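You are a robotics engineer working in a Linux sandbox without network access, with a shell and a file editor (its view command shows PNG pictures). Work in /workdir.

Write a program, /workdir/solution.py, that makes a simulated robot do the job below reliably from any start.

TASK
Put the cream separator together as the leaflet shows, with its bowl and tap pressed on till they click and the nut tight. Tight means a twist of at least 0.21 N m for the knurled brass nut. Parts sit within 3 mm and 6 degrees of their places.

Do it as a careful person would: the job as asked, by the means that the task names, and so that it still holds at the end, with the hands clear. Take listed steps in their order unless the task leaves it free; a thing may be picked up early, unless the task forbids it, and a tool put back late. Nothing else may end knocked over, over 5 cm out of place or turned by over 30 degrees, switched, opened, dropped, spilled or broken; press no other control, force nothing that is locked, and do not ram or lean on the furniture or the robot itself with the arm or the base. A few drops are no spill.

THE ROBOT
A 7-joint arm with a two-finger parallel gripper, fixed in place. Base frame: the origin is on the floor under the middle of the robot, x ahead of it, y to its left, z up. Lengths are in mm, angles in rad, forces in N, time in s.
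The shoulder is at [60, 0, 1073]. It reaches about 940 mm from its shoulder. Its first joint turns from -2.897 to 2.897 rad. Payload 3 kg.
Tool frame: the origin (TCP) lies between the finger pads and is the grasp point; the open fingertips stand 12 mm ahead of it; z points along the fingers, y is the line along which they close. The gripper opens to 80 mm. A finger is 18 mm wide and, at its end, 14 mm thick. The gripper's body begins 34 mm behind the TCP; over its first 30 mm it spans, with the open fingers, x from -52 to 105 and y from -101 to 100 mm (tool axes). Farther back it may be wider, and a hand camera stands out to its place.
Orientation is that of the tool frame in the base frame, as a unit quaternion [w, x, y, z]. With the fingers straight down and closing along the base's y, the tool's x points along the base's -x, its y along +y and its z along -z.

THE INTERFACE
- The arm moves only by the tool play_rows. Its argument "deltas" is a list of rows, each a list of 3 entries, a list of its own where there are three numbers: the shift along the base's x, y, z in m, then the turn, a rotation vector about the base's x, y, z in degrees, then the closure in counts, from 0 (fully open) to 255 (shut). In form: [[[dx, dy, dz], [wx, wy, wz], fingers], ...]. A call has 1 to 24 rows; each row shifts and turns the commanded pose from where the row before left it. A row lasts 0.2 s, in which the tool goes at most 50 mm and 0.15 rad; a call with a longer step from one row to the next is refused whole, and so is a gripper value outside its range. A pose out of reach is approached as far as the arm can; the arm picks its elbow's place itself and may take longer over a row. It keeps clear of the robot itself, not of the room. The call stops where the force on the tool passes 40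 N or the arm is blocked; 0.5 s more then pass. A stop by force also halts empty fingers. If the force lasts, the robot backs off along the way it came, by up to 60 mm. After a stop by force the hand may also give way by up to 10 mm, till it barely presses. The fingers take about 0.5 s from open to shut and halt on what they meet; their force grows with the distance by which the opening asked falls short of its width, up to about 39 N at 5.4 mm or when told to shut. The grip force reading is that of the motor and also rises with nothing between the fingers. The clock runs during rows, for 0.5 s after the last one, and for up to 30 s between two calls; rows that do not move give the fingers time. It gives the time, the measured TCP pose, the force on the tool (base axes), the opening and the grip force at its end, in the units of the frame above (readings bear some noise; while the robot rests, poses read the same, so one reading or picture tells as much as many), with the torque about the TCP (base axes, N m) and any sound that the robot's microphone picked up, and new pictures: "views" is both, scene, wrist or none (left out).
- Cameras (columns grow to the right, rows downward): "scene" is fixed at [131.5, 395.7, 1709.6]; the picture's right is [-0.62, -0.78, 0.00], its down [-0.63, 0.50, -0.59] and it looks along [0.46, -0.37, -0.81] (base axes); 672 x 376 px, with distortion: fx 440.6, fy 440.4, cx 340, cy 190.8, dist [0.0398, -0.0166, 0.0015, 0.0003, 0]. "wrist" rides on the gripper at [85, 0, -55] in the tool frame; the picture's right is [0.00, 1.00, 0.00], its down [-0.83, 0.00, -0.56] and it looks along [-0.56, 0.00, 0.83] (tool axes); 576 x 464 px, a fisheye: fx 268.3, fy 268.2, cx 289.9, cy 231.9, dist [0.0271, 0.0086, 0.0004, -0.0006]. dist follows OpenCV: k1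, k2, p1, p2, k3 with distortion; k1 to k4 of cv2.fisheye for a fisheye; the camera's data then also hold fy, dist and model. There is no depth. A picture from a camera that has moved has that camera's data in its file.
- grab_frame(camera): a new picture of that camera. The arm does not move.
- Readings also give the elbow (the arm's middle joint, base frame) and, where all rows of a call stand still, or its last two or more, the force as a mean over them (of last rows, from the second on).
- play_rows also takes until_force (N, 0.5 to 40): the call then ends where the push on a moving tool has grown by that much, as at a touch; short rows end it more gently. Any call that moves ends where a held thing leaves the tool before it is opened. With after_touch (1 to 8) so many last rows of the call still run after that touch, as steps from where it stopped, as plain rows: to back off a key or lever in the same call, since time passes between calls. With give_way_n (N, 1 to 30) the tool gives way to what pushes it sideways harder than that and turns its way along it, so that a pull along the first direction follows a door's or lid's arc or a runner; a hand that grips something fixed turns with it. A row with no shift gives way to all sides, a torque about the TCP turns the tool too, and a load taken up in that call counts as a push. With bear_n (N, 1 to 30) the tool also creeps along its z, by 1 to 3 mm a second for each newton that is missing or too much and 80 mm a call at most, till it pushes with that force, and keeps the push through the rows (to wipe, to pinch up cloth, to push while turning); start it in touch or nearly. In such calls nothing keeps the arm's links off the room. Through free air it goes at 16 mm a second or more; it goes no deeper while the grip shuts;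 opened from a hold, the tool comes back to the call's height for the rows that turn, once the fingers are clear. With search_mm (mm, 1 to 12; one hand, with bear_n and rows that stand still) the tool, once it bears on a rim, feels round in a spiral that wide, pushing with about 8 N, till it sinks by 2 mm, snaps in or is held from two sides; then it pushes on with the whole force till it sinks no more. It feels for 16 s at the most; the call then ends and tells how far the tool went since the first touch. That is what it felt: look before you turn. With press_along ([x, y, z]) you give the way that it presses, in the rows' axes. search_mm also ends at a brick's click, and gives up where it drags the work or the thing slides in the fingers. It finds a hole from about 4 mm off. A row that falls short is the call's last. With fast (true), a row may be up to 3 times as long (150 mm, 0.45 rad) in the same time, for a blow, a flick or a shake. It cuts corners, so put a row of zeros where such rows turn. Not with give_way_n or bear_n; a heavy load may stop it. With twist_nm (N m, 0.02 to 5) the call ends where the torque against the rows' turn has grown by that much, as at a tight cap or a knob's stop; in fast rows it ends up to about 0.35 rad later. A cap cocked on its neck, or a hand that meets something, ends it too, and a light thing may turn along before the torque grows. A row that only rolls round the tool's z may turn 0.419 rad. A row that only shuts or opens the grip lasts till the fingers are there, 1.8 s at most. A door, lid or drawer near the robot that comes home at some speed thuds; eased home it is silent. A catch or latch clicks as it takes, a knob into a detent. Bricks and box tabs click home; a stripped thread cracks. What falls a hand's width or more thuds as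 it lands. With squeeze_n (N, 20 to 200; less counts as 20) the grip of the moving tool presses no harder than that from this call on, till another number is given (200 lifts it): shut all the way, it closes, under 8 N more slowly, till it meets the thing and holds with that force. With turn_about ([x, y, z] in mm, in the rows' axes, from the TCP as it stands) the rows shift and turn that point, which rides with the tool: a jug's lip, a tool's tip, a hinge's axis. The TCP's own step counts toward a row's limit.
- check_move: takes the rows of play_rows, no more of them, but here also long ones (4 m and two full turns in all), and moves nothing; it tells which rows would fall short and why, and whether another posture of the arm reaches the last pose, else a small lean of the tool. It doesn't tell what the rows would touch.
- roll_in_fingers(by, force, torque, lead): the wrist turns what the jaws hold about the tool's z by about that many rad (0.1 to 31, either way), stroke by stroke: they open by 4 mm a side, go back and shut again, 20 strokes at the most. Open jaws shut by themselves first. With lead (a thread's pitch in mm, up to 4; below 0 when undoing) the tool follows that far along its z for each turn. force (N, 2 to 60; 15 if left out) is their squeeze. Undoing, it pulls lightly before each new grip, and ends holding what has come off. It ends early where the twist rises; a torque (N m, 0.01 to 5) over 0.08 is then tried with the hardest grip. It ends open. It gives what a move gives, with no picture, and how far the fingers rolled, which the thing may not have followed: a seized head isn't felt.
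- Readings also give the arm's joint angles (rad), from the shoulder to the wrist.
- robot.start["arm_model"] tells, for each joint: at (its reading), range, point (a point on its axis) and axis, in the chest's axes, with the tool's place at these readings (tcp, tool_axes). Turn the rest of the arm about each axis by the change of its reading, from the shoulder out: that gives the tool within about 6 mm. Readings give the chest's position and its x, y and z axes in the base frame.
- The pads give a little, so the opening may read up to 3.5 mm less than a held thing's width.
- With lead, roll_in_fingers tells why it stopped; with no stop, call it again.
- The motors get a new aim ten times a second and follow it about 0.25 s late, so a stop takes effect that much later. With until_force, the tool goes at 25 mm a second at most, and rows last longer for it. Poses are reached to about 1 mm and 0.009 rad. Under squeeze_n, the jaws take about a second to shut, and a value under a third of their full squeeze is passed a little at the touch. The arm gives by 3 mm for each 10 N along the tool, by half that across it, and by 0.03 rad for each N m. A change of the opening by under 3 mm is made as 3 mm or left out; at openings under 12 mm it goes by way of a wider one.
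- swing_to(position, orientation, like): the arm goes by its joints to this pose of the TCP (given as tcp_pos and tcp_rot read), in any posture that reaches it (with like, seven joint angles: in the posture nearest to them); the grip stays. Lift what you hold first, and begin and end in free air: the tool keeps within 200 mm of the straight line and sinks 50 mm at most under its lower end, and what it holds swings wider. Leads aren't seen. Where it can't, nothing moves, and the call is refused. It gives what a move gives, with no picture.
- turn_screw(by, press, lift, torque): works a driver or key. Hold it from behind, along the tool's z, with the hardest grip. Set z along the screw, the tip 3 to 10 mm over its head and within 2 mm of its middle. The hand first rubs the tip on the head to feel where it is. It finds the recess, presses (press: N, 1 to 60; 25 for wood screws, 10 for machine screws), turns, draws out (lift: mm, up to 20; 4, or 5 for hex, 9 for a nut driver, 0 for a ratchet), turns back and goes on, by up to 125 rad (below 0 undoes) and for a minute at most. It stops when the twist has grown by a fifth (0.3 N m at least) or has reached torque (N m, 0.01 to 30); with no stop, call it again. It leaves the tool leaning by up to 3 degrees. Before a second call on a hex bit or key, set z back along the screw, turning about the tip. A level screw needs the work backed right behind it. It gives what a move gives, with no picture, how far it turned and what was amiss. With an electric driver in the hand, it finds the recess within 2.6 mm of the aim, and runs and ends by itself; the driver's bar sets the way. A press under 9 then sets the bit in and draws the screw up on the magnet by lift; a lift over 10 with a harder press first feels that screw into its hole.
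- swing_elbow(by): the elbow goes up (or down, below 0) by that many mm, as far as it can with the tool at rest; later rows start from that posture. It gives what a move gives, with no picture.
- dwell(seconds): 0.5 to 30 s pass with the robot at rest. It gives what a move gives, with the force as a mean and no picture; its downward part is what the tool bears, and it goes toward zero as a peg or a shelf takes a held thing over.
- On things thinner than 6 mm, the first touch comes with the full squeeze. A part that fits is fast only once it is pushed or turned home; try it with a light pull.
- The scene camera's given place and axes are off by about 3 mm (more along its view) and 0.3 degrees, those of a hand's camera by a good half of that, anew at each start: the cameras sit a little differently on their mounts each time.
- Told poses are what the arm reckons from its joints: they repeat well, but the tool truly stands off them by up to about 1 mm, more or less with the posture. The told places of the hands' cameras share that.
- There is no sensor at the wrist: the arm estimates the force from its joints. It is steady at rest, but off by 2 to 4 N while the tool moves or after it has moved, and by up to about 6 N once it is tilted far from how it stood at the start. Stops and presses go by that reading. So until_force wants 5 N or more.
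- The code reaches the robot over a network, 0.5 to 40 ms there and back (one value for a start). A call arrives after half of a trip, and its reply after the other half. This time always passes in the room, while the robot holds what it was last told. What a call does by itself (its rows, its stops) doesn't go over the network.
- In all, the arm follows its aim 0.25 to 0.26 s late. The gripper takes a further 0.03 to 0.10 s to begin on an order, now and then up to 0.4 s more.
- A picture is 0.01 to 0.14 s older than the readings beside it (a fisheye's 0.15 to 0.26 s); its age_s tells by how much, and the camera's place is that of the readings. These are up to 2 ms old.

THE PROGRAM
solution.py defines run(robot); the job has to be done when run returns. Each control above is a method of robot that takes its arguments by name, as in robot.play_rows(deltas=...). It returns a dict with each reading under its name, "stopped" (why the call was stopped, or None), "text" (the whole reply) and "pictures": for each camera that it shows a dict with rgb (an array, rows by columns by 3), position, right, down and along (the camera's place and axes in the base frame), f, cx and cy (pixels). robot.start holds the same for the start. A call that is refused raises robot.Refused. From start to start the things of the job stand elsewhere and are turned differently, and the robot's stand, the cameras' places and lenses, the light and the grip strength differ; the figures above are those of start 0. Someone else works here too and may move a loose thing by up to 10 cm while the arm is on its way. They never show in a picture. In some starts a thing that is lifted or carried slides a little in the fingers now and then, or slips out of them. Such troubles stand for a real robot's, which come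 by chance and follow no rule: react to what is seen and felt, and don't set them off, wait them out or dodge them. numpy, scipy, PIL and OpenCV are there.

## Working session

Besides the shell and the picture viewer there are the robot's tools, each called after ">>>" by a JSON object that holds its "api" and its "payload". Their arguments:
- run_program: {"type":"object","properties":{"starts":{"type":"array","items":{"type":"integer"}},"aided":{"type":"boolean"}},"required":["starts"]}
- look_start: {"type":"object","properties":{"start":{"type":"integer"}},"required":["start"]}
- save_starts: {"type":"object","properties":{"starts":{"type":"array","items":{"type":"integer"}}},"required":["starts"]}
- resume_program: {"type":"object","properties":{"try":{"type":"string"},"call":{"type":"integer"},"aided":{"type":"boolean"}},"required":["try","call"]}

Start 0 reads:
time_s: 0.0
tcp_pos: [392.0, -286.1, 1084.1]
tcp_rot: [0.0, 0.001, 1.0, 0.0]
contact_force: [0.0, 0.0, 0.0]
ft_torque: [0.0, 0.0, 0.0]
gripper_width: 80.0
grip_force: 0.1
joint angles: [0.14, -0.485, -0.771, 2.386, -0.365, 1.143, -0.414]
elbow: [-25.9, -70.0, 1379.9]
chest position: [-0.1, 0.1, 1073.1]
chest axes: [[1.0, 0.0, 0.0], [0.0, 1.0, 0.0], [0.0, 0.0, 1.0]]
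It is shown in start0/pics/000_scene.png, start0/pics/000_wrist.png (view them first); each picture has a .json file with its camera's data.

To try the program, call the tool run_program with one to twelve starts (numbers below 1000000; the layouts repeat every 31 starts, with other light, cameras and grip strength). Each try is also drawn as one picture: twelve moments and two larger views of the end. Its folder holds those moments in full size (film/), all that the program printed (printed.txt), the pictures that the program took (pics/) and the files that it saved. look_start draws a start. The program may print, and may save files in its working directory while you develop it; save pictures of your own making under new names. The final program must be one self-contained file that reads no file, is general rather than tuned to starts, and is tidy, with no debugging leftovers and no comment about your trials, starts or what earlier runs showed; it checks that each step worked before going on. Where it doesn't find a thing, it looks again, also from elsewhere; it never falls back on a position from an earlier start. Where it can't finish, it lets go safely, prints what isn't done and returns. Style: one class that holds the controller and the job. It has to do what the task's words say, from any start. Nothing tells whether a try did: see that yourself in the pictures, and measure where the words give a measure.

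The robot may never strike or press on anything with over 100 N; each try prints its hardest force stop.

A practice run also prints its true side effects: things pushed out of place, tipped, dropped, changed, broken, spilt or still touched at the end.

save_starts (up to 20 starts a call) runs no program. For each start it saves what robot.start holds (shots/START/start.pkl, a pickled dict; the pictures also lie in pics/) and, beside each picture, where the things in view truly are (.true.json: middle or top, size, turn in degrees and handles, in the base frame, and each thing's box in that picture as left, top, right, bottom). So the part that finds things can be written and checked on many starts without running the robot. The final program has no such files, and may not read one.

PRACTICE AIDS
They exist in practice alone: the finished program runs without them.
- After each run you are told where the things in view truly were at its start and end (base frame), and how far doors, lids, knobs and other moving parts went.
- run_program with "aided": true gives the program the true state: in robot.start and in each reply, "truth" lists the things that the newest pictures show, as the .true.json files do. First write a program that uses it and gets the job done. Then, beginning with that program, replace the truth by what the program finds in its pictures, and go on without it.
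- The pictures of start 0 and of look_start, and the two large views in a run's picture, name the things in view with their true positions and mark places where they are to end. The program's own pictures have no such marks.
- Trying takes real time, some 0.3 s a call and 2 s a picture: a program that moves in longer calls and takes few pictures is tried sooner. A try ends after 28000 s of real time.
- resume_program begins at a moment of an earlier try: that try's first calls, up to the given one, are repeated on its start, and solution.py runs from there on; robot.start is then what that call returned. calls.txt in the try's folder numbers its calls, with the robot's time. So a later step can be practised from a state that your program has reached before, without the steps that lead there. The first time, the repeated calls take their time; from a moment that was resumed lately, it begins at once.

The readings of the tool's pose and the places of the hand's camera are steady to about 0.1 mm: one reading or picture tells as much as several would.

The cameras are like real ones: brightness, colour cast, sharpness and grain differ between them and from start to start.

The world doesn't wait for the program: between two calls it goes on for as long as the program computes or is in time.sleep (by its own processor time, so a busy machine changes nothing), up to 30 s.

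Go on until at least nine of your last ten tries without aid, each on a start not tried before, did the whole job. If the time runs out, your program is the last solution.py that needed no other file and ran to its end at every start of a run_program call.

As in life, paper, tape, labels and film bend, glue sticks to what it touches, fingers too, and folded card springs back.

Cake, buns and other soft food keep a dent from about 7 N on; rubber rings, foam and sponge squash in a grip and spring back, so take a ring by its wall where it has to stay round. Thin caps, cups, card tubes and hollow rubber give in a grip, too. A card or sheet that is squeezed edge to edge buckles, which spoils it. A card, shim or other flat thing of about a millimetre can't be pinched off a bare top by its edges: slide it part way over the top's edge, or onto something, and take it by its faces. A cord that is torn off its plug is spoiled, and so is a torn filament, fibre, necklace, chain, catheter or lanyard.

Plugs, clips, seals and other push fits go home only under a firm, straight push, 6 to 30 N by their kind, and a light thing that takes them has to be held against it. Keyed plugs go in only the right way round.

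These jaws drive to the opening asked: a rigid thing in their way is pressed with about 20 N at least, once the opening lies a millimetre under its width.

```bash
cd /workdir; ls -laR . | head -50; cat start0/pics/*.json; nproc; free -g; python3 -c "import cv2, scipy, numpy; print(cv2.__version__, scipy.__version__, numpy.__version__)"; pip list 2>/dev/null
```

```text
.:
total 16
drwxr-xr-x  4 agent agent 4096 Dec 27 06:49 .
drwxr-xr-x 22 root  root  4096 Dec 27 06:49 ..
drwxr-xr-x  2 agent agent 4096 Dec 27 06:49 pics
drwxr-xr-x  3 agent agent 4096 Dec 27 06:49 start0

./pics:
total 8
drwxr-xr-x 2 agent agent 4096 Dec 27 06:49 .
drwxr-xr-x 4 agent agent 4096 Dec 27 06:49 ..

./start0:
total 12
drwxr-xr-x 3 agent agent 4096 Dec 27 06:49 .
drwxr-xr-x 4 agent agent 4096 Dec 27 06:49 ..
drwxr-xr-x 2 agent agent 4096 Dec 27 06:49 pics

./start0/pics:
total 832
drwxr-xr-x 2 agent agent   4096 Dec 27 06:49 .
drwxr-xr-x 3 agent agent   4096 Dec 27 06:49 ..
-rw-r--r-- 1 agent agent    273 Jan  1  1970 000_scene.json
-rw-r--r-- 1 agent agent 442453 Jan  1  1970 000_scene.png
-rw-r--r-- 1 agent agent    270 Jan  1  1970 000_wrist.json
-rw-r--r-- 1 agent agent 386675 Jan  1  1970 000_wrist.png
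{"position": [131.5, 395.7, 1709.6], "right": [-0.6241, -0.7813, 0.0], "down": [-0.63, 0.5032, -0.5915], "along": [0.4622, -0.3692, -0.8063], "f": 440.6, "cx": 340.0, "cy": 190.8, "fy": 440.4, "dist": [0.0398, -0.0166, 0.0015, 0.0003, 0], "model": "radial", "age_s": 0.023}{"position": [306.3, -286.4, 1139.1], "right": [0.0017, 1.0, 0.0009], "down": [0.8261, -0.002, 0.5636], "along": [0.5636, -0.0002, -0.8261], "f": 268.3, "cx": 289.9, "cy": 231.9, "fy": 268.2, "dist": [0.0271, 0.0086, 0.0004, -0.0006], "model": "fisheye", "age_s": 0.209}2
               total        used        free      shared  buff/cache   available
Mem:               3           0           3           0           0           3
Swap:              0           0           0
4.12.0 1.16.1 2.3.5
```

View /workdir/start0/pics/000_scene.png

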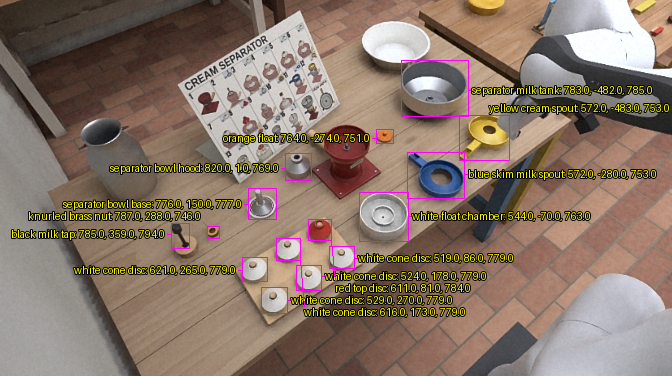

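View /workdir/start0/pics/000_wrist.png

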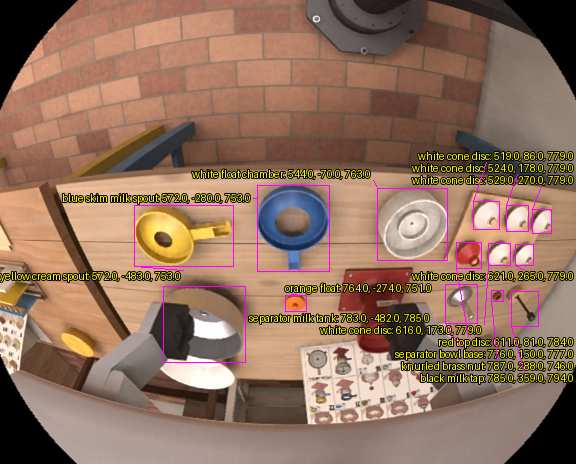

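>>> {"api": "save_starts", "payload": {"starts": [0,1,2,3,4,5,6,7,8,9,10,11,12,13,14,15,16,17,18,19]}}

```text
shots/0: start.pkl, pics/000_scene.true.json, pics/000_wrist.true.json
shots/1: start.pkl, pics/000_scene.true.json, pics/000_wrist.true.json
shots/2: start.pkl, pics/000_scene.true.json, pics/000_wrist.true.json
shots/3: start.pkl, pics/000_scene.true.json, pics/000_wrist.true.json
shots/4: start.pkl, pics/000_scene.true.json, pics/000_wrist.true.json
shots/5: start.pkl, pics/000_scene.true.json, pics/000_wrist.true.json
shots/6: start.pkl, pics/000_scene.true.json, pics/000_wrist.true.json
shots/7: start.pkl, pics/000_scene.true.json, pics/000_wrist.true.json
shots/8: start.pkl, pics/000_scene.true.json, pics/000_wrist.true.json
shots/9: start.pkl, pics/000_scene.true.json, pics/000_wrist.true.json
shots/10: start.pkl, pics/000_scene.true.json, pics/000_wrist.true.json
shots/11: start.pkl, pics/000_scene.true.json, pics/000_wrist.true.json
shots/12: start.pkl, pics/000_scene.true.json, pics/000_wrist.true.json
shots/13: start.pkl, pics/000_scene.true.json, pics/000_wrist.true.json
shots/14: start.pkl, pics/000_scene.true.json, pics/000_wrist.true.json
shots/15: start.pkl, pics/000_scene.true.json, pics/000_wrist.true.json
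shots/16: start.pkl, pics/000_scene.true.json, pics/000_wrist.true.json
shots/17: start.pkl, pics/000_scene.true.json, pics/000_wrist.true.json
shots/18: start.pkl, pics/000_scene.true.json, pics/000_wrist.true.json
shots/19: start.pkl, pics/000_scene.true.json, pics/000_wrist.true.json
```

>>> {"api": "look_start", "payload": {"start": 1}}

```text
time_s: 0.0
tcp_pos: [164.7, 399.7, 1090.7]
tcp_rot: [0.0, 0.0, 1.0, 0.0]
contact_force: [0.0, 0.0, 0.0]
ft_torque: [0.0, 0.0, 0.0]
gripper_width: 80.0
grip_force: 0.2
joint angles: [1.312, -0.426, 0.0, 2.457, 0.0, 1.11, 1.314]
elbow: [45.9, -52.9, 1395.1]
chest position: [0.0, 0.0, 1072.7]
chest axes: [[1.0, 0.0004, 0.0], [-0.0004, 1.0, 0.0], [0.0, 0.0, 1.0]]
pictures: runs/002_start1/pics/000_scene.png, runs/002_start1/pics/000_wrist.png
```

```bash
cd /workdir; ls -R shots/0 runs; cat shots/0/pics/000_scene.true.json; echo; cat shots/0/pics/000_wrist.true.json; python3 -c "
import pickle
d=pickle.load(open('shots/0/start.pkl','rb'))
for k,v in d.items():
    if k=='pictures':
        for c,p in v.items(): print(c,{a:(b if a!='rgb' else b.shape) for a,b in p.items()})
    else: print(k,v)
"
```

```text
runs:
002_start1

runs/002_start1:
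pics

runs/002_start1/pics:
000_scene.json
000_scene.png
000_wrist.json
000_wrist.png

shots/0:
pics
start.pkl

shots/0/pics:
000_scene.json
000_scene.png
000_scene.true.json
000_wrist.json
000_wrist.png
000_wrist.true.json
{"time_s": 0.0, "things": [{"name": "white cone disc", "centre": [529.0, 270.0, 779.0], "size": [58.0, 55.0, 21.0], "yaw": -93.0, "tilt": 0, "foot_top_z": [769.0, 790.0], "box": [261, 287, 287, 313]}, {"name": "white cone disc", "centre": [524.0, 178.0, 779.0], "size": [58.0, 55.0, 21.0], "yaw": -93.0, "tilt": 0, "foot_top_z": [769.0, 790.0], "box": [296, 265, 321, 290]}, {"name": "white cone disc", "centre": [519.0, 86.0, 779.0], "size": [58.0, 55.0, 21.0], "yaw": -93.0, "tilt": 0, "foot_top_z": [769.0, 790.0], "box": [329, 246, 354, 268]}, {"name": "white cone disc", "centre": [621.0, 265.0, 779.0], "size": [58.0, 55.0, 21.0], "yaw": -93.0, "tilt": 0, "foot_top_z": [769.0, 790.0], "box": [242, 257, 267, 281]}, {"name": "white cone disc", "centre": [616.0, 173.0, 779.0], "size": [58.0, 55.0, 21.0], "yaw": -93.0, "tilt": 0, "foot_top_z": [769.0, 790.0], "box": [276, 238, 300, 260]}, {"name": "red top disc", "centre": [611.0, 81.0, 784.0], "size": [58.0, 55.0, 30.0], "yaw": -93.0, "tilt": 0, "foot_top_z": [769.0, 799.0], "box": [308, 219, 331, 240]}, {"name": "separator bowl hood", "centre": [820.0, 1.0, 769.0], "size": [70.0, 70.0, 58.0], "yaw": -107.0, "tilt": 0, "foot_top_z": [740.0, 798.0], "box": [285, 153, 311, 180]}, {"name": "blue skim milk spout", "centre": [572.0, -280.0, 753.0], "size": [120.0, 177.0, 26.0], "yaw": 91.0, "tilt": 0, "foot_top_z": [740.0, 766.0], "box": [407, 152, 464, 198]}, {"name": "yellow cream spout", "centre": [572.0, -483.0, 753.0], "size": [120.0, 190.0, 26.0], "yaw": -172.0, "tilt": 0, "foot_top_z": [740.0, 766.0], "box":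 [459, 115, 509, 160]}, {"name": "white float chamber", "centre": [544.0, -70.0, 763.0], "size": [120.0, 117.0, 46.0], "yaw": -177.0, "tilt": 0, "foot_top_z": [740.0, 786.0], "box": [359, 192, 408, 241]}, {"name": "orange float", "centre": [764.0, -274.0, 751.0], "size": [48.0, 47.0, 22.0], "yaw": -140.0, "tilt": 0, "foot_top_z": [740.0, 762.0], "box": [376, 129, 393, 143]}, {"name": "separator milk tank", "centre": [783.0, -482.0, 785.0], "size": [196.0, 191.0, 91.0], "yaw": -73.0, "tilt": 0, "foot_top_z": [740.0, 831.0], "box": [401, 60, 468, 116]}, {"name": "separator bowl base", "centre": [776.0, 150.0, 777.0], "size": [74.0, 74.0, 74.0], "yaw": 27.0, "tilt": 0, "foot_top_z": [740.0, 814.0], "box": [248, 188, 276, 219]}, {"name": "knurled brass nut", "centre": [787.0, 288.0, 746.0], "size": [28.0, 28.0, 12.0], "yaw": -103.0, "tilt": 0, "foot_top_z": [740.0, 752.0], "box": [207, 226, 219, 238]}, {"name": "black milk tap", "centre": [785.0, 359.0, 794.0], "size": [22.0, 21.0, 108.0], "yaw": -115.0, "tilt": 0, "foot_top_z": [740.0, 848.0], "box": [171, 223, 189, 248]}]}
{"time_s": 0.0, "things": [{"name": "white cone disc", "centre": [529.0, 270.0, 779.0], "size": [58.0, 55.0, 21.0], "yaw": -93.0, "tilt": 0, "foot_top_z": [769.0, 790.0], "box": [532, 209, 551, 233]}, {"name": "white cone disc", "centre": [524.0, 178.0, 779.0], "size": [58.0, 55.0, 21.0], "yaw": -93.0, "tilt": 0, "foot_top_z": [769.0, 790.0], "box": [506, 205, 528, 231]}, {"name": "white cone disc", "centre": [519.0, 86.0, 779.0], "size": [58.0, 55.0, 21.0], "yaw": -93.0, "tilt": 0, "foot_top_z": [769.0, 790.0], "box": [473, 201, 499, 229]}, {"name": "white cone disc", "centre": [621.0, 265.0, 779.0], "size": [58.0, 55.0, 21.0], "yaw": -93.0, "tilt": 0, "foot_top_z": [769.0, 790.0], "box": [515, 244, 533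, 265]}, {"name": "white cone disc", "centre": [616.0, 173.0, 779.0], "size": [58.0, 55.0, 21.0], "yaw": -93.0, "tilt": 0, "foot_top_z": [769.0, 790.0], "box": [488, 243, 510, 265]}, {"name": "red top disc", "centre": [611.0, 81.0, 784.0], "size": [58.0, 55.0, 30.0], "yaw": -93.0, "tilt": 0, "foot_top_z": [769.0, 799.0], "box": [456, 242, 481, 268]}, {"name": "separator bowl hood", "centre": [820.0, 1.0, 769.0], "size": [70.0, 70.0, 58.0], "yaw": -107.0, "tilt": 0, "foot_top_z": [740.0, 798.0]}, {"name": "blue skim milk spout", "centre": [572.0, -280.0, 753.0], "size": [120.0, 177.0, 26.0], "yaw": 91.0, "tilt": 0, "foot_top_z": [740.0, 766.0], "box": [257, 185, 329, 271]}, {"name": "yellow cream spout", "centre": [572.0, -483.0, 753.0], "size": [120.0, 190.0, 26.0], "yaw": -172.0, "tilt": 0, "foot_top_z": [740.0, 766.0], "box": [134, 205, 233, 266]}, {"name": "white float chamber", "centre": [544.0, -70.0, 763.0], "size": [120.0, 117.0, 46.0], "yaw": -177.0, "tilt": 0, "foot_top_z": [740.0, 786.0], "box": [377, 188, 447, 260]}, {"name": "orange float", "centre": [764.0, -274.0, 751.0], "size": [48.0, 47.0, 22.0], "yaw": -140.0, "tilt": 0, "foot_top_z": [740.0, 762.0], "box": [285, 295, 306, 311]}, {"name": "separator milk tank", "centre": [783.0, -482.0, 785.0], "size": [196.0, 191.0, 91.0], "yaw": -73.0, "tilt": 0, "foot_top_z": [740.0, 831.0], "box": [163, 286, 245, 362]}, {"name": "separator bowl base", "centre": [776.0, 150.0, 777.0], "size": [74.0, 74.0, 74.0], "yaw": 27.0, "tilt": 0, "foot_top_z": [740.0, 814.0], "box": [445, 284, 477, 323]}, {"name": "knurled brass nut", "centre": [787.0, 288.0, 746.0], "size": [28.0, 28.0, 12.0], "yaw": -103.0, "tilt": 0, "foot_top_z": [740.0, 752.0], "box": [491, 290, 503, 301]}, {"name": "black milk tap", "centre": [785.0, 359.0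, 794.0], "size": [22.0, 21.0, 108.0], "yaw": -115.0, "tilt": 0, "foot_top_z": [740.0, 848.0], "box": [511, 291, 538, 326]}]}stopped None
text time_s: 0.0
tcp_pos: [392.0, -286.1, 1084.1]
tcp_rot: [0.0, 0.001, 1.0, 0.0]
contact_force: [0.0, 0.0, 0.0]
ft_torque: [0.0, 0.0, 0.0]
gripper_width: 80.0
grip_force: 0.1
joint angles: [0.14, -0.485, -0.771, 2.386, -0.365, 1.143, -0.414]
elbow: [-25.9, -70.0, 1379.9]
chest position: [-0.1, 0.1, 1073.1]
chest axes: [[1.0, 0.0, 0.0], [0.0, 1.0, 0.0], [0.0, 0.0, 1.0]]
time_s 0.0
tcp_pos [392.0, -286.1, 1084.1]
tcp_rot [0.0, 0.001, 1.0, 0.0]
contact_force [0.0, 0.0, 0.0]
ft_torque [0.0, 0.0, 0.0]
gripper_width 80.0
grip_force 0.1
joint angles [0.14, -0.485, -0.771, 2.386, -0.365, 1.143, -0.414]
elbow [-25.9, -70.0, 1379.9]
chest position [-0.1, 0.1, 1073.1]
chest axes [[1.0, 0.0, 0.0], [0.0, 1.0, 0.0], [0.0, 0.0, 1.0]]
scene {'position': array([ 131.5,  395.7, 1709.6]), 'right': array([-0.6241, -0.7813,  0.    ]), 'down': array([-0.63  ,  0.5032, -0.5915]), 'along': array([ 0.4622, -0.3692, -0.8063]), 'f': 440.6, 'cx': 340.0, 'cy': 190.8, 'fy': 440.4, 'dist': array([ 0.0398, -0.0166,  0.0015,  0.0003,  0.    ]), 'model': 'radial', 'age_s': 0.023, 'rgb': (376, 672, 3)}
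wrist {'position': array([ 306.3, -286.4, 1139.1]), 'right': array([1.7e-03, 1.0e+00, 9.0e-04]), 'down': array([ 0.8261, -0.002 ,  0.5636]), 'along': array([ 5.636e-01, -2.000e-04, -8.261e-01]), 'f': 268.3, 'cx': 289.9, 'cy': 231.9, 'fy': 268.2, 'dist': array([ 0.0271,  0.0086,  0.0004, -0.0006]), 'model': 'fisheye', 'age_s': 0.209, 'rgb': (464, 576, 3)}
arm_model {'at': [0.13928, -0.48503, -0.77161, 2.38517, -0.36495, 1.14337, -0.41347], 'range': [[-2.86234, 2.86234], [-1.72788, 1.72788], [-2.86234, 2.86234], [0.10472, 3.03687], [-2.86234, 2.86234], [-0.57596, 3.12414], [-3.64774, 2.07694]], 'point': [[60.0, 0.0, 0.0], [60.0, 0.0, 0.0], [-85.9, -20.5, 279.6], [-26.1, -70.2, 307.1], [311.2, -250.7, 218.2], [311.2, -250.7, 218.2], [391.8, -286.1, 111.3]], 'axis': [[0.0, 0.0, 1.0], [-0.1389, 0.9903, 0.0], [-0.4617, -0.0648, 0.8847], [0.5113, 0.7955, 0.3251], [0.8332, -0.3664, -0.4141], [0.4026, 0.9154, 0.0003], [0.0005, 0.0001, -1.0]], 'slides': [False, False, False, False, False, False, False], 'tcp': [391.9, -286.1, 11.3], 'tool_axes': [[-1.0, 0.001, -0.0005], [0.001, 1.0, 0.0001], [0.0005, 0.0001, -1.0]]}
```

View /workdir/runs/002_start1/pics/000_scene.png

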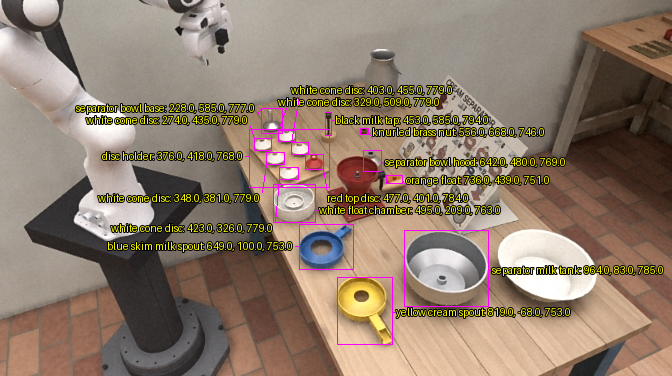

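View /workdir/runs/002_start1/pics/000_wrist.png

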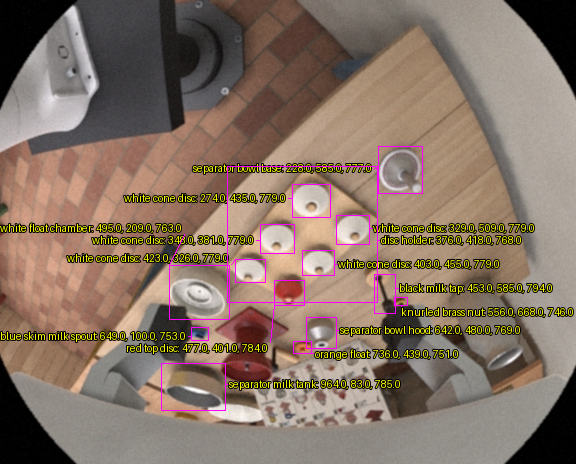

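>>> {"api": "save_starts", "payload": {"starts": [20,21,22,23,24,25,26,27,28,29,30]}}

```text
shots/20: start.pkl, pics/000_scene.true.json, pics/000_wrist.true.json
shots/21: start.pkl, pics/000_scene.true.json, pics/000_wrist.true.json
shots/22: start.pkl, pics/000_scene.true.json, pics/000_wrist.true.json
shots/23: start.pkl, pics/000_scene.true.json, pics/000_wrist.true.json
shots/24: start.pkl, pics/000_scene.true.json, pics/000_wrist.true.json
shots/25: start.pkl, pics/000_scene.true.json, pics/000_wrist.true.json
shots/26: start.pkl, pics/000_scene.true.json, pics/000_wrist.true.json
shots/27: start.pkl, pics/000_scene.true.json, pics/000_wrist.true.json
shots/28: start.pkl, pics/000_scene.true.json, pics/000_wrist.true.json
shots/29: start.pkl, pics/000_scene.true.json, pics/000_wrist.true.json
shots/30: start.pkl, pics/000_scene.true.json, pics/000_wrist.true.json
```

```bash
cd /workdir; mkdir -p tmp; cat > tools_m.py <<'E'
import pickle,cv2,numpy as np,sys
def L(s): return pickle.load(open(f'shots/{s}/start.pkl','rb'))
for cam in ['scene','wrist']:
  for b in range(0,31,8):
    ims=[]
    for s in range(b,b+8):
        if s>30: ims.append(np.zeros_like(ims[0])); continue
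        im=L(s)['pictures'][cam]['rgb'][:,:,::-1].copy()
        cv2.putText(im,str(s),(5,25),0,1,(0,255,255),2); ims.append(im)
    n=2 if cam=='scene' else 4
    if cam=='scene': cv2.imwrite(f'tmp/m_{cam}_{b}.png',np.vstack([np.hstack(ims[i:i+2]) for i in range(0,8,2)]))
    else: cv2.imwrite(f'tmp/m_{cam}_{b}.png',np.vstack([np.hstack(ims[i:i+4]) for i in range(0,8,4)]))
E
python3 tools_m.py
```

```text
(no output)
```

View /workdir/tmp/m_scene_0.png

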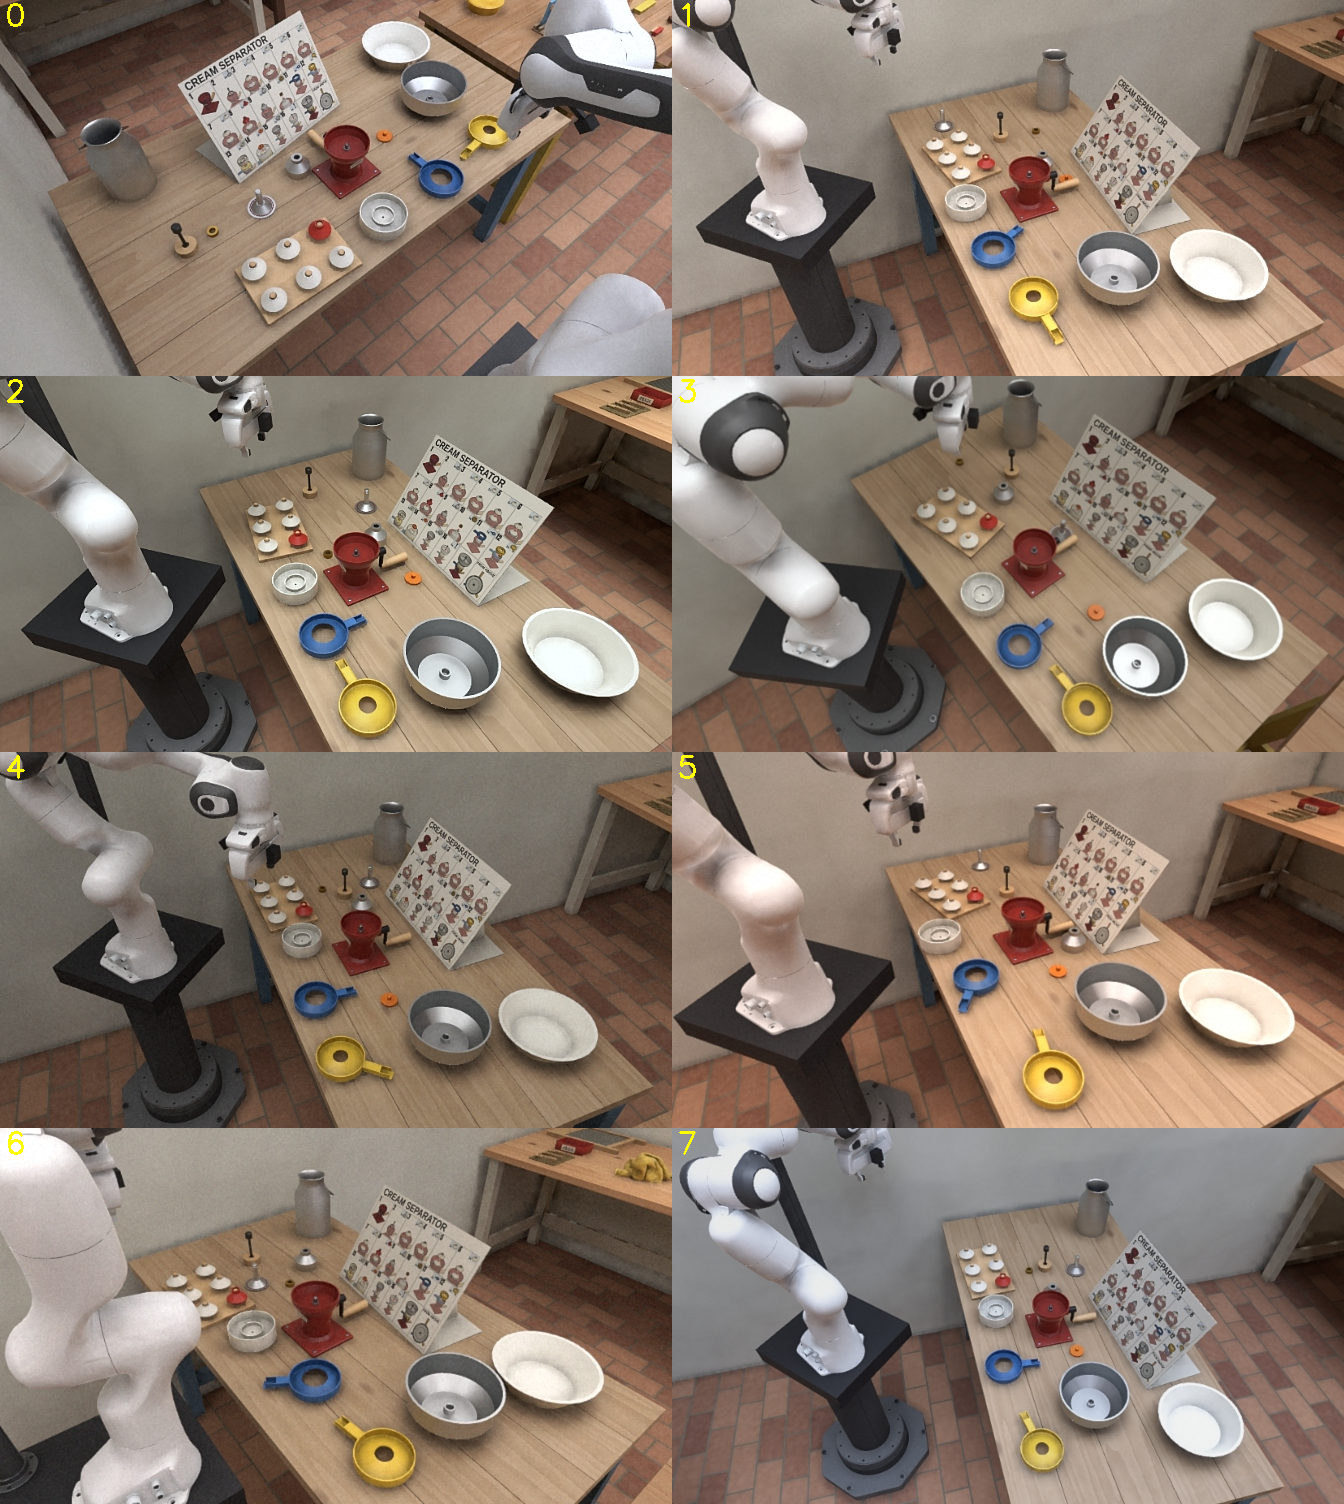

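View /workdir/tmp/m_scene_8.png

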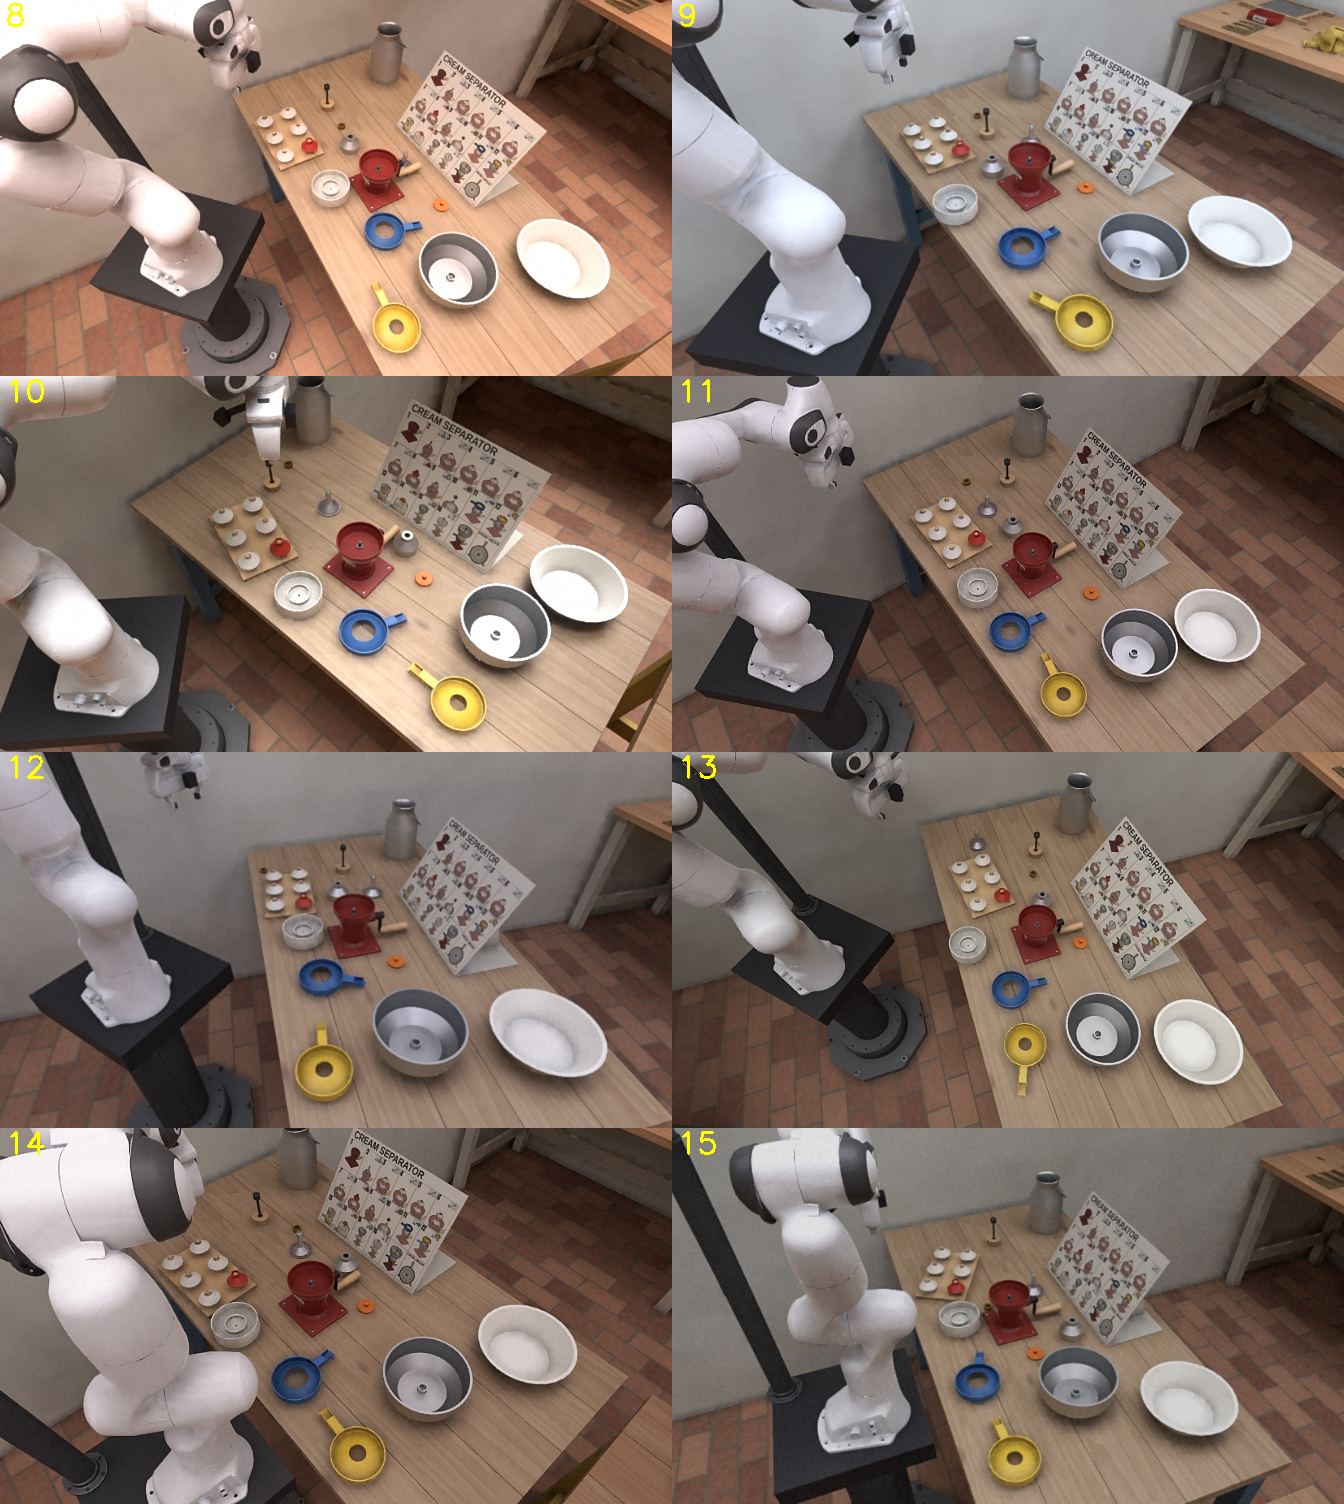

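View /workdir/tmp/m_wrist_0.png

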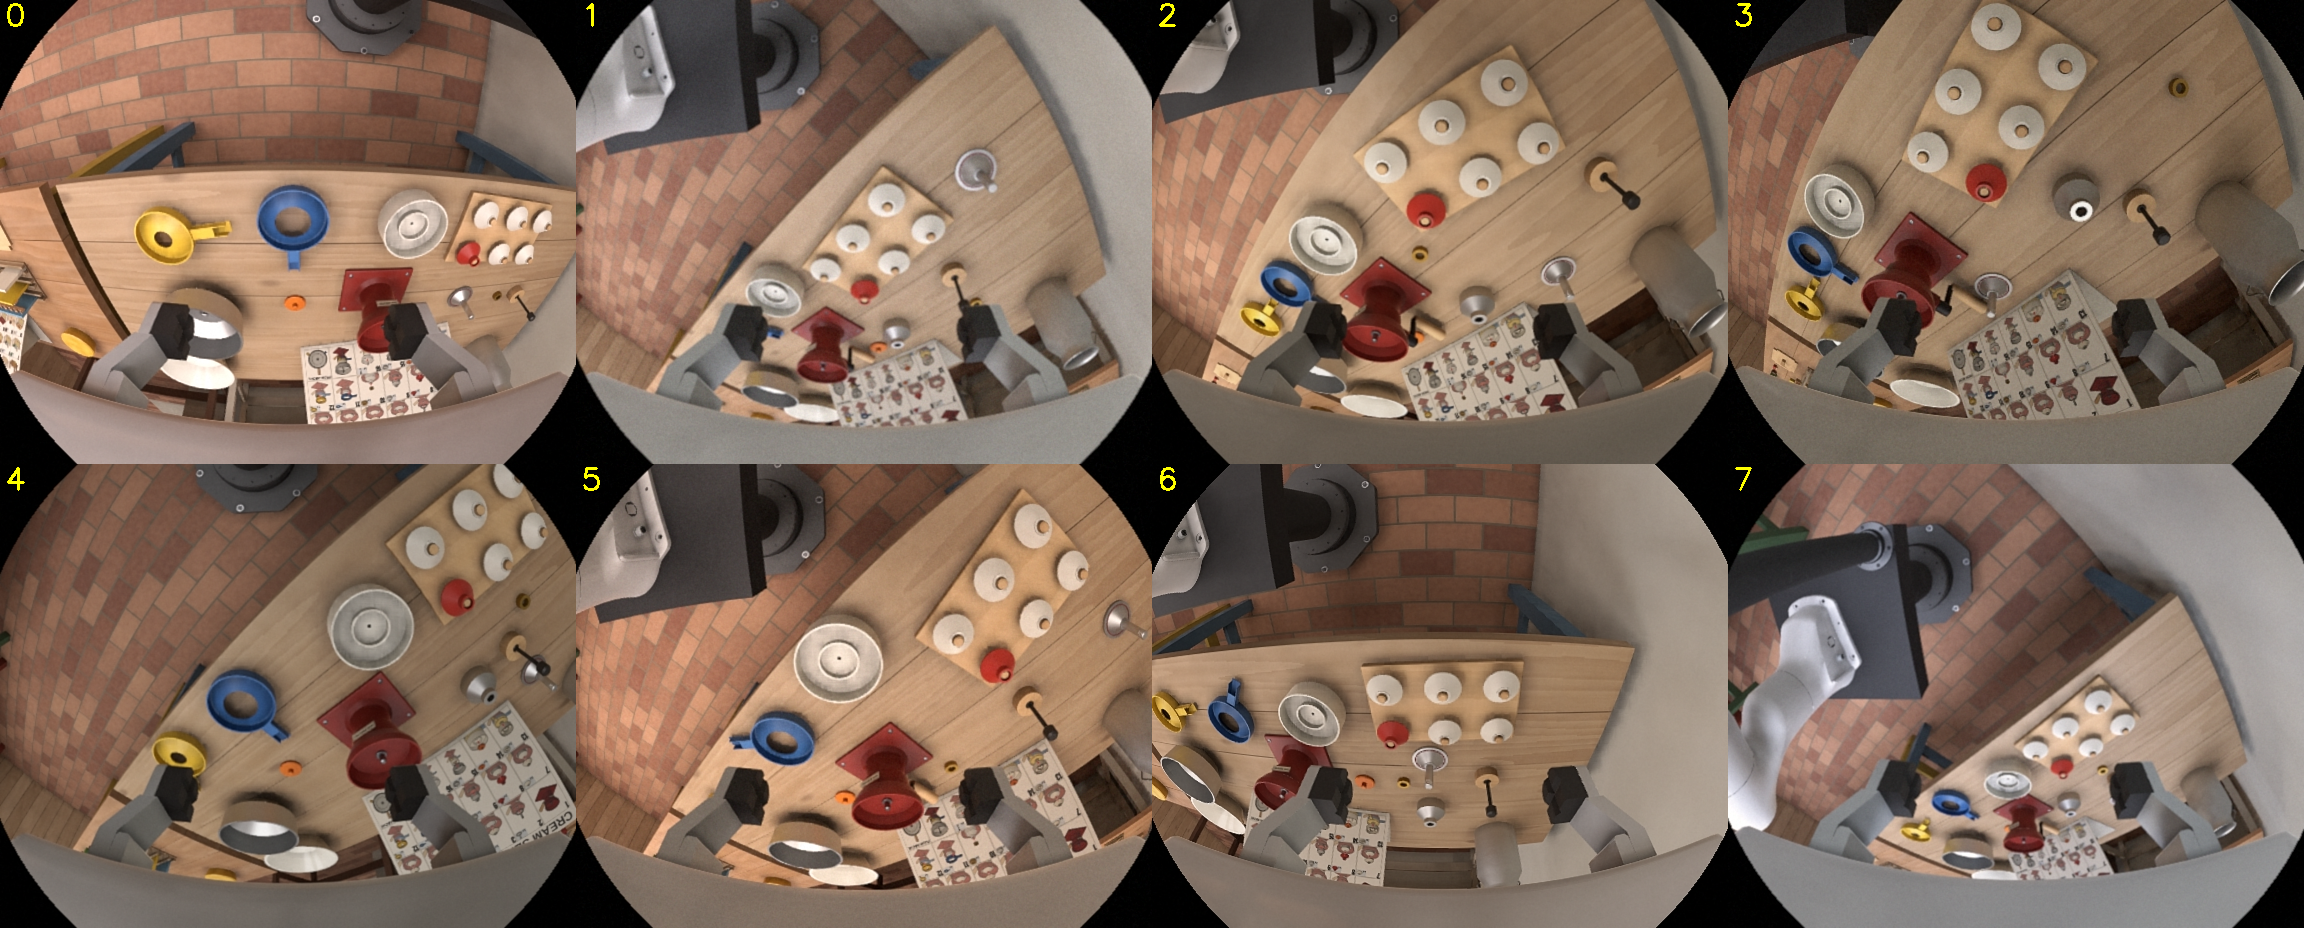

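```bash
cd /workdir; cat > tools_t.py <<'E'
import pickle,json,numpy as np
np.set_printoptions(suppress=True,linewidth=200)
names=set()
for s in range(31):
    d=pickle.load(open(f'shots/{s}/start.pkl','rb'))
    T={}
    for c in ['scene','wrist']:
        for t in json.load(open(f'shots/{s}/pics/000_{c}.true.json'))['things']:
            T[(t['name'],tuple(t['centre']))]=t; names.add((t['name'],tuple(t['size']),tuple(t['foot_top_z'])))
    print(s,'chest',d['chest position'],'sh',d['arm_model']['point'][0],'tcp',d['tcp_pos'],'cam',d['pictures']['scene']['position'],d['pictures']['scene']['f'],d['pictures']['wrist']['f'])
    print('   ',' '.join(f"{k[0].split()[-1][:4]}({k[1][0]:.0f},{k[1][1]:.0f},{t['yaw']:.0f})" for k,t in T.items() if 'white cone' not in k[0]))
for n in sorted(names): print(n)
E
python3 tools_t.py
```

```text
0 chest [-0.1, 0.1, 1073.1] sh [60.0, 0.0, 0.0] tcp [392.0, -286.1, 1084.1] cam [ 131.5  395.7 1709.6] 440.6 268.3
    disc(611,81,-93) hood(820,1,-107) spou(572,-280,91) spou(572,-483,-172) cham(544,-70,-177) floa(764,-274,-140) tank(783,-482,-73) base(776,150,27) nut(787,288,-103) tap(785,359,-115)
1 chest [0.0, 0.0, 1072.7] sh [60.0, 0.0, 0.0] tcp [164.7, 399.7, 1090.7] cam [1025.6 -787.3 1764.8] 504.6 268.3
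    disc(477,401,-36) hood(642,480,-48) spou(649,100,159) spou(819,-68,46) cham(495,209,-50) floa(736,439,1) tank(964,83,-34) base(228,585,35) nut(556,668,158) tap(453,585,-20) hold(376,418,-36)
2 chest [-0.1, -0.1, 1073.0] sh [60.0, 0.0, 0.0] tcp [239.2, 381.9, 1052.7] cam [ 744.9 -500.6 1564.9] 406.4 268.3
    disc(347,361,-55) hood(564,456,120) spou(551,78,135) spou(650,-65,-135) cham(405,190,109) floa(705,321,117) tank(822,35,130) base(494,615,-154) nut(446,347,153) tap(285,634,-72) hold(256,410,-55)
3 chest [-0.1, 0.1, 1072.9] sh [60.0, 0.0, 0.0] tcp [329.2, 452.9, 1057.2] cam [ 572.9 -367.5 1782.5] 406.6 268.3
    disc(396,410,-32) hood(425,541,-41) spou(560,42,137) spou(695,-90,-137) cham(421,155,115) floa(741,149,163) tank(845,11,-45) base(627,406,-36) nut(247,682,-139) tap(438,651,-29) hold(294,419,-32)
4 chest [-0.1, -0.0, 1072.9] sh [60.0, 0.0, 0.0] tcp [402.5, 124.5, 1070.4] cam [1018.4 -797.9 1779.7] 504.6 268.3
    disc(384,371,-44) hood(545,483,94) spou(604,59,131) spou(756,-110,93) cham(441,239,-150) floa(764,124,38) tank(939,44,-129) base(512,643,-40) nut(373,536,90) tap(459,540,-44) hold(286,402,-44)
5 chest [0.1, -0.1, 1073.1] sh [60.0, 0.0, 0.0] tcp [171.3, 373.6, 1047.8] cam [ 765.8 -466.7 1457.4] 396.9 268.3
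    disc(259,572,-31) hood(622,454,135) spou(422,193,8) spou(666,32,-149) cham(253,337,118) floa(610,327,-120) tank(774,214,-51) base(165,829,-70) nut(508,552,148) tap(337,665,-13) hold(156,580,-31)
6 chest [-0.0, 0.0, 1073.0] sh [60.0, 0.0, 0.0] tcp [190.3, 476.0, 1066.2] cam [   3.9 -622.8 1523.2] 462.6 268.3
    disc(426,385,-88) hood(700,444,-172) spou(395,20,-124) spou(402,-210,-174) cham(389,236,113) floa(604,292,137) tank(595,-245,2) base(522,448,-89) nut(599,385,-44) tap(575,571,-100) hold(376,476,-88)
7 chest [-0.0, -0.1, 1073.0] sh [60.0, 0.0, 0.0] tcp [-78.3, 427.2, 1146.4] cam [1003.9 -501.2 1989.4] 469.4 268.3
    disc(346,537,-42) hood(528,581,74) spou(566,242,129) spou(752,58,-125) cham(401,402,60) floa(713,405,71) tank(837,242,-44) base(540,755,56) nut(390,657,29) tap(432,707,-31)
8 chest [0.1, 0.1, 1072.9] sh [60.0, 0.0, 0.0] tcp [90.5, 412.6, 1086.2] cam [ 584.7 -289.5 1720.8] 367.9 268.3
    disc(221,499,-45) hood(351,556,68) spou(571,269,118) spou(613,21,-141) cham(346,351,-26) floa(694,403,79) tank(751,168,-134) base(548,525,51) nut(293,643,-24) tap(209,731,-42) hold(124,531,-45)
9 chest [-0.1, 0.0, 1073.0] sh [60.0, 0.0, 0.0] tcp [81.7, 449.8, 1100.1] cam [ 521.7 -403.  1542.9] 400.2 268.3
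    disc(173,593,-48) hood(290,537,-6) spou(452,264,134) spou(557,82,-110) cham(227,354,-103) floa(578,510,-108) tank(707,245,-47) base(385,709,-49) nut(166,837,134) tap(229,724,-65) hold(78,631,-48)
10 chest [-0.1, 0.1, 1072.9] sh [60.0, 0.0, 0.0] tcp [436.1, 335.6, 1127.3] cam [ 527.6 -438.  1760.1] 457.4 268.3
    disc(412,333,-64) hood(759,332,-110) spou(645,80,108) spou(782,-91,-137) cham(461,181,-121) floa(793,222,-146) tank(936,42,-54) base(552,498,-7) nut(433,687,40) tap(384,597,-46) hold(330,395,-64)
11 chest [0.1, 0.1, 1072.9] sh [60.0, 0.0, 0.0] tcp [83.4, 408.6, 1072.4] cam [ 729.9 -488.5 2038.2] 504.6 268.3
    disc(429,488,-44) hood(532,567,38) spou(621,204,130) spou(752,59,-148) cham(475,307,-29) floa(812,367,140) tank(947,184,-46) base(429,641,-5) nut(329,751,-11) tap(471,783,-12) hold(331,519,-44)
12 chest [0.0, -0.0, 1073.0] sh [60.0, 0.0, 0.0] tcp [-156.9, 459.1, 1064.6] cam [ 836.7 -317.6 1497.5] 389.7 268.3
    disc(193,536,-50) hood(253,655,-148) spou(447,301,111) spou(554,87,-144) cham(275,415,130) floa(562,453,34) tank(715,218,-124) base(343,740,48) nut(-81,664,-46) tap(177,820,-42) hold(99,578,-50)
13 chest [-0.0, -0.2, 1073.1] sh [60.0, 0.0, 0.0] tcp [91.9, 466.1, 1050.7] cam [ 840.  -177.3 1796.6] 363.9 268.3
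    disc(443,511,-39) hood(575,560,3) spou(655,230,133) spou(760,44,22) cham(438,282,164) floa(760,470,67) tank(918,199,-54) base(224,710,19) nut(491,668,69) tap(452,770,-12) hold(342,532,-39)
14 chest [-0.0, -0.0, 1073.0] sh [60.0, 0.0, 0.0] tcp [319.3, 459.7, 1064.5] cam [  42.9 -413.  1703.5] 442.9 268.3
    disc(370,401,-87) hood(645,251,160) spou(336,49,92) spou(296,-148,176) cham(283,275,-87) floa(592,107,-147) tank(516,-169,-111) base(595,402,-1) nut(641,480,-111) tap(581,592,-123) hold(319,490,-87)
15 chest [-0.0, 0.0, 1073.2] sh [60.0, 0.0, 0.0] tcp [153.8, 420.0, 1046.2] cam [  94.2 -835.5 1755.7] 491.9 268.3
    disc(370,396,-119) hood(637,95,-19) spou(327,31,159) spou(323,-214,-178) cham(340,252,-94) floa(504,54,-25) tank(543,-126,-100) base(611,325,160) nut(444,295,124) tap(585,641,-69) hold(374,499,-119)
16 chest [0.1, 0.0, 1073.1] sh [60.0, 0.0, 0.0] tcp [193.0, 482.7, 1079.9] cam [ 404.5 -244.5 1636.6] 443.5 268.3
    disc(266,568,-29) hood(432,649,125) spou(410,290,135) spou(543,156,-162) cham(298,389,132) floa(559,518,65) tank(664,334,-46) base(343,795,152) nut(280,733,162) tap(210,856,-46) hold(163,573,-29)
17 chest [0.0, 0.1, 1073.0] sh [60.0, 0.0, 0.0] tcp [374.4, -308.3, 1126.4] cam [  17.1  310.4 1557.8] 408.3 268.3
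    disc(569,7,-99) hood(833,-148,107) spou(509,-339,125) spou(510,-554,-177) cham(525,-129,160) floa(825,-356,-51) tank(696,-558,-94) base(723,-44,2) nut(838,75,-1) tap(803,156,-117)Traceback (most recent call last):
  File "/workdir/tools_t.py", line 9, in <module>
    T[(t['name'],tuple(t['centre']))]=t; names.add((t['name'],tuple(t['size']),tuple(t['foot_top_z'])))
                                                                    ~^^^^^^^^
KeyError: 'size'
```

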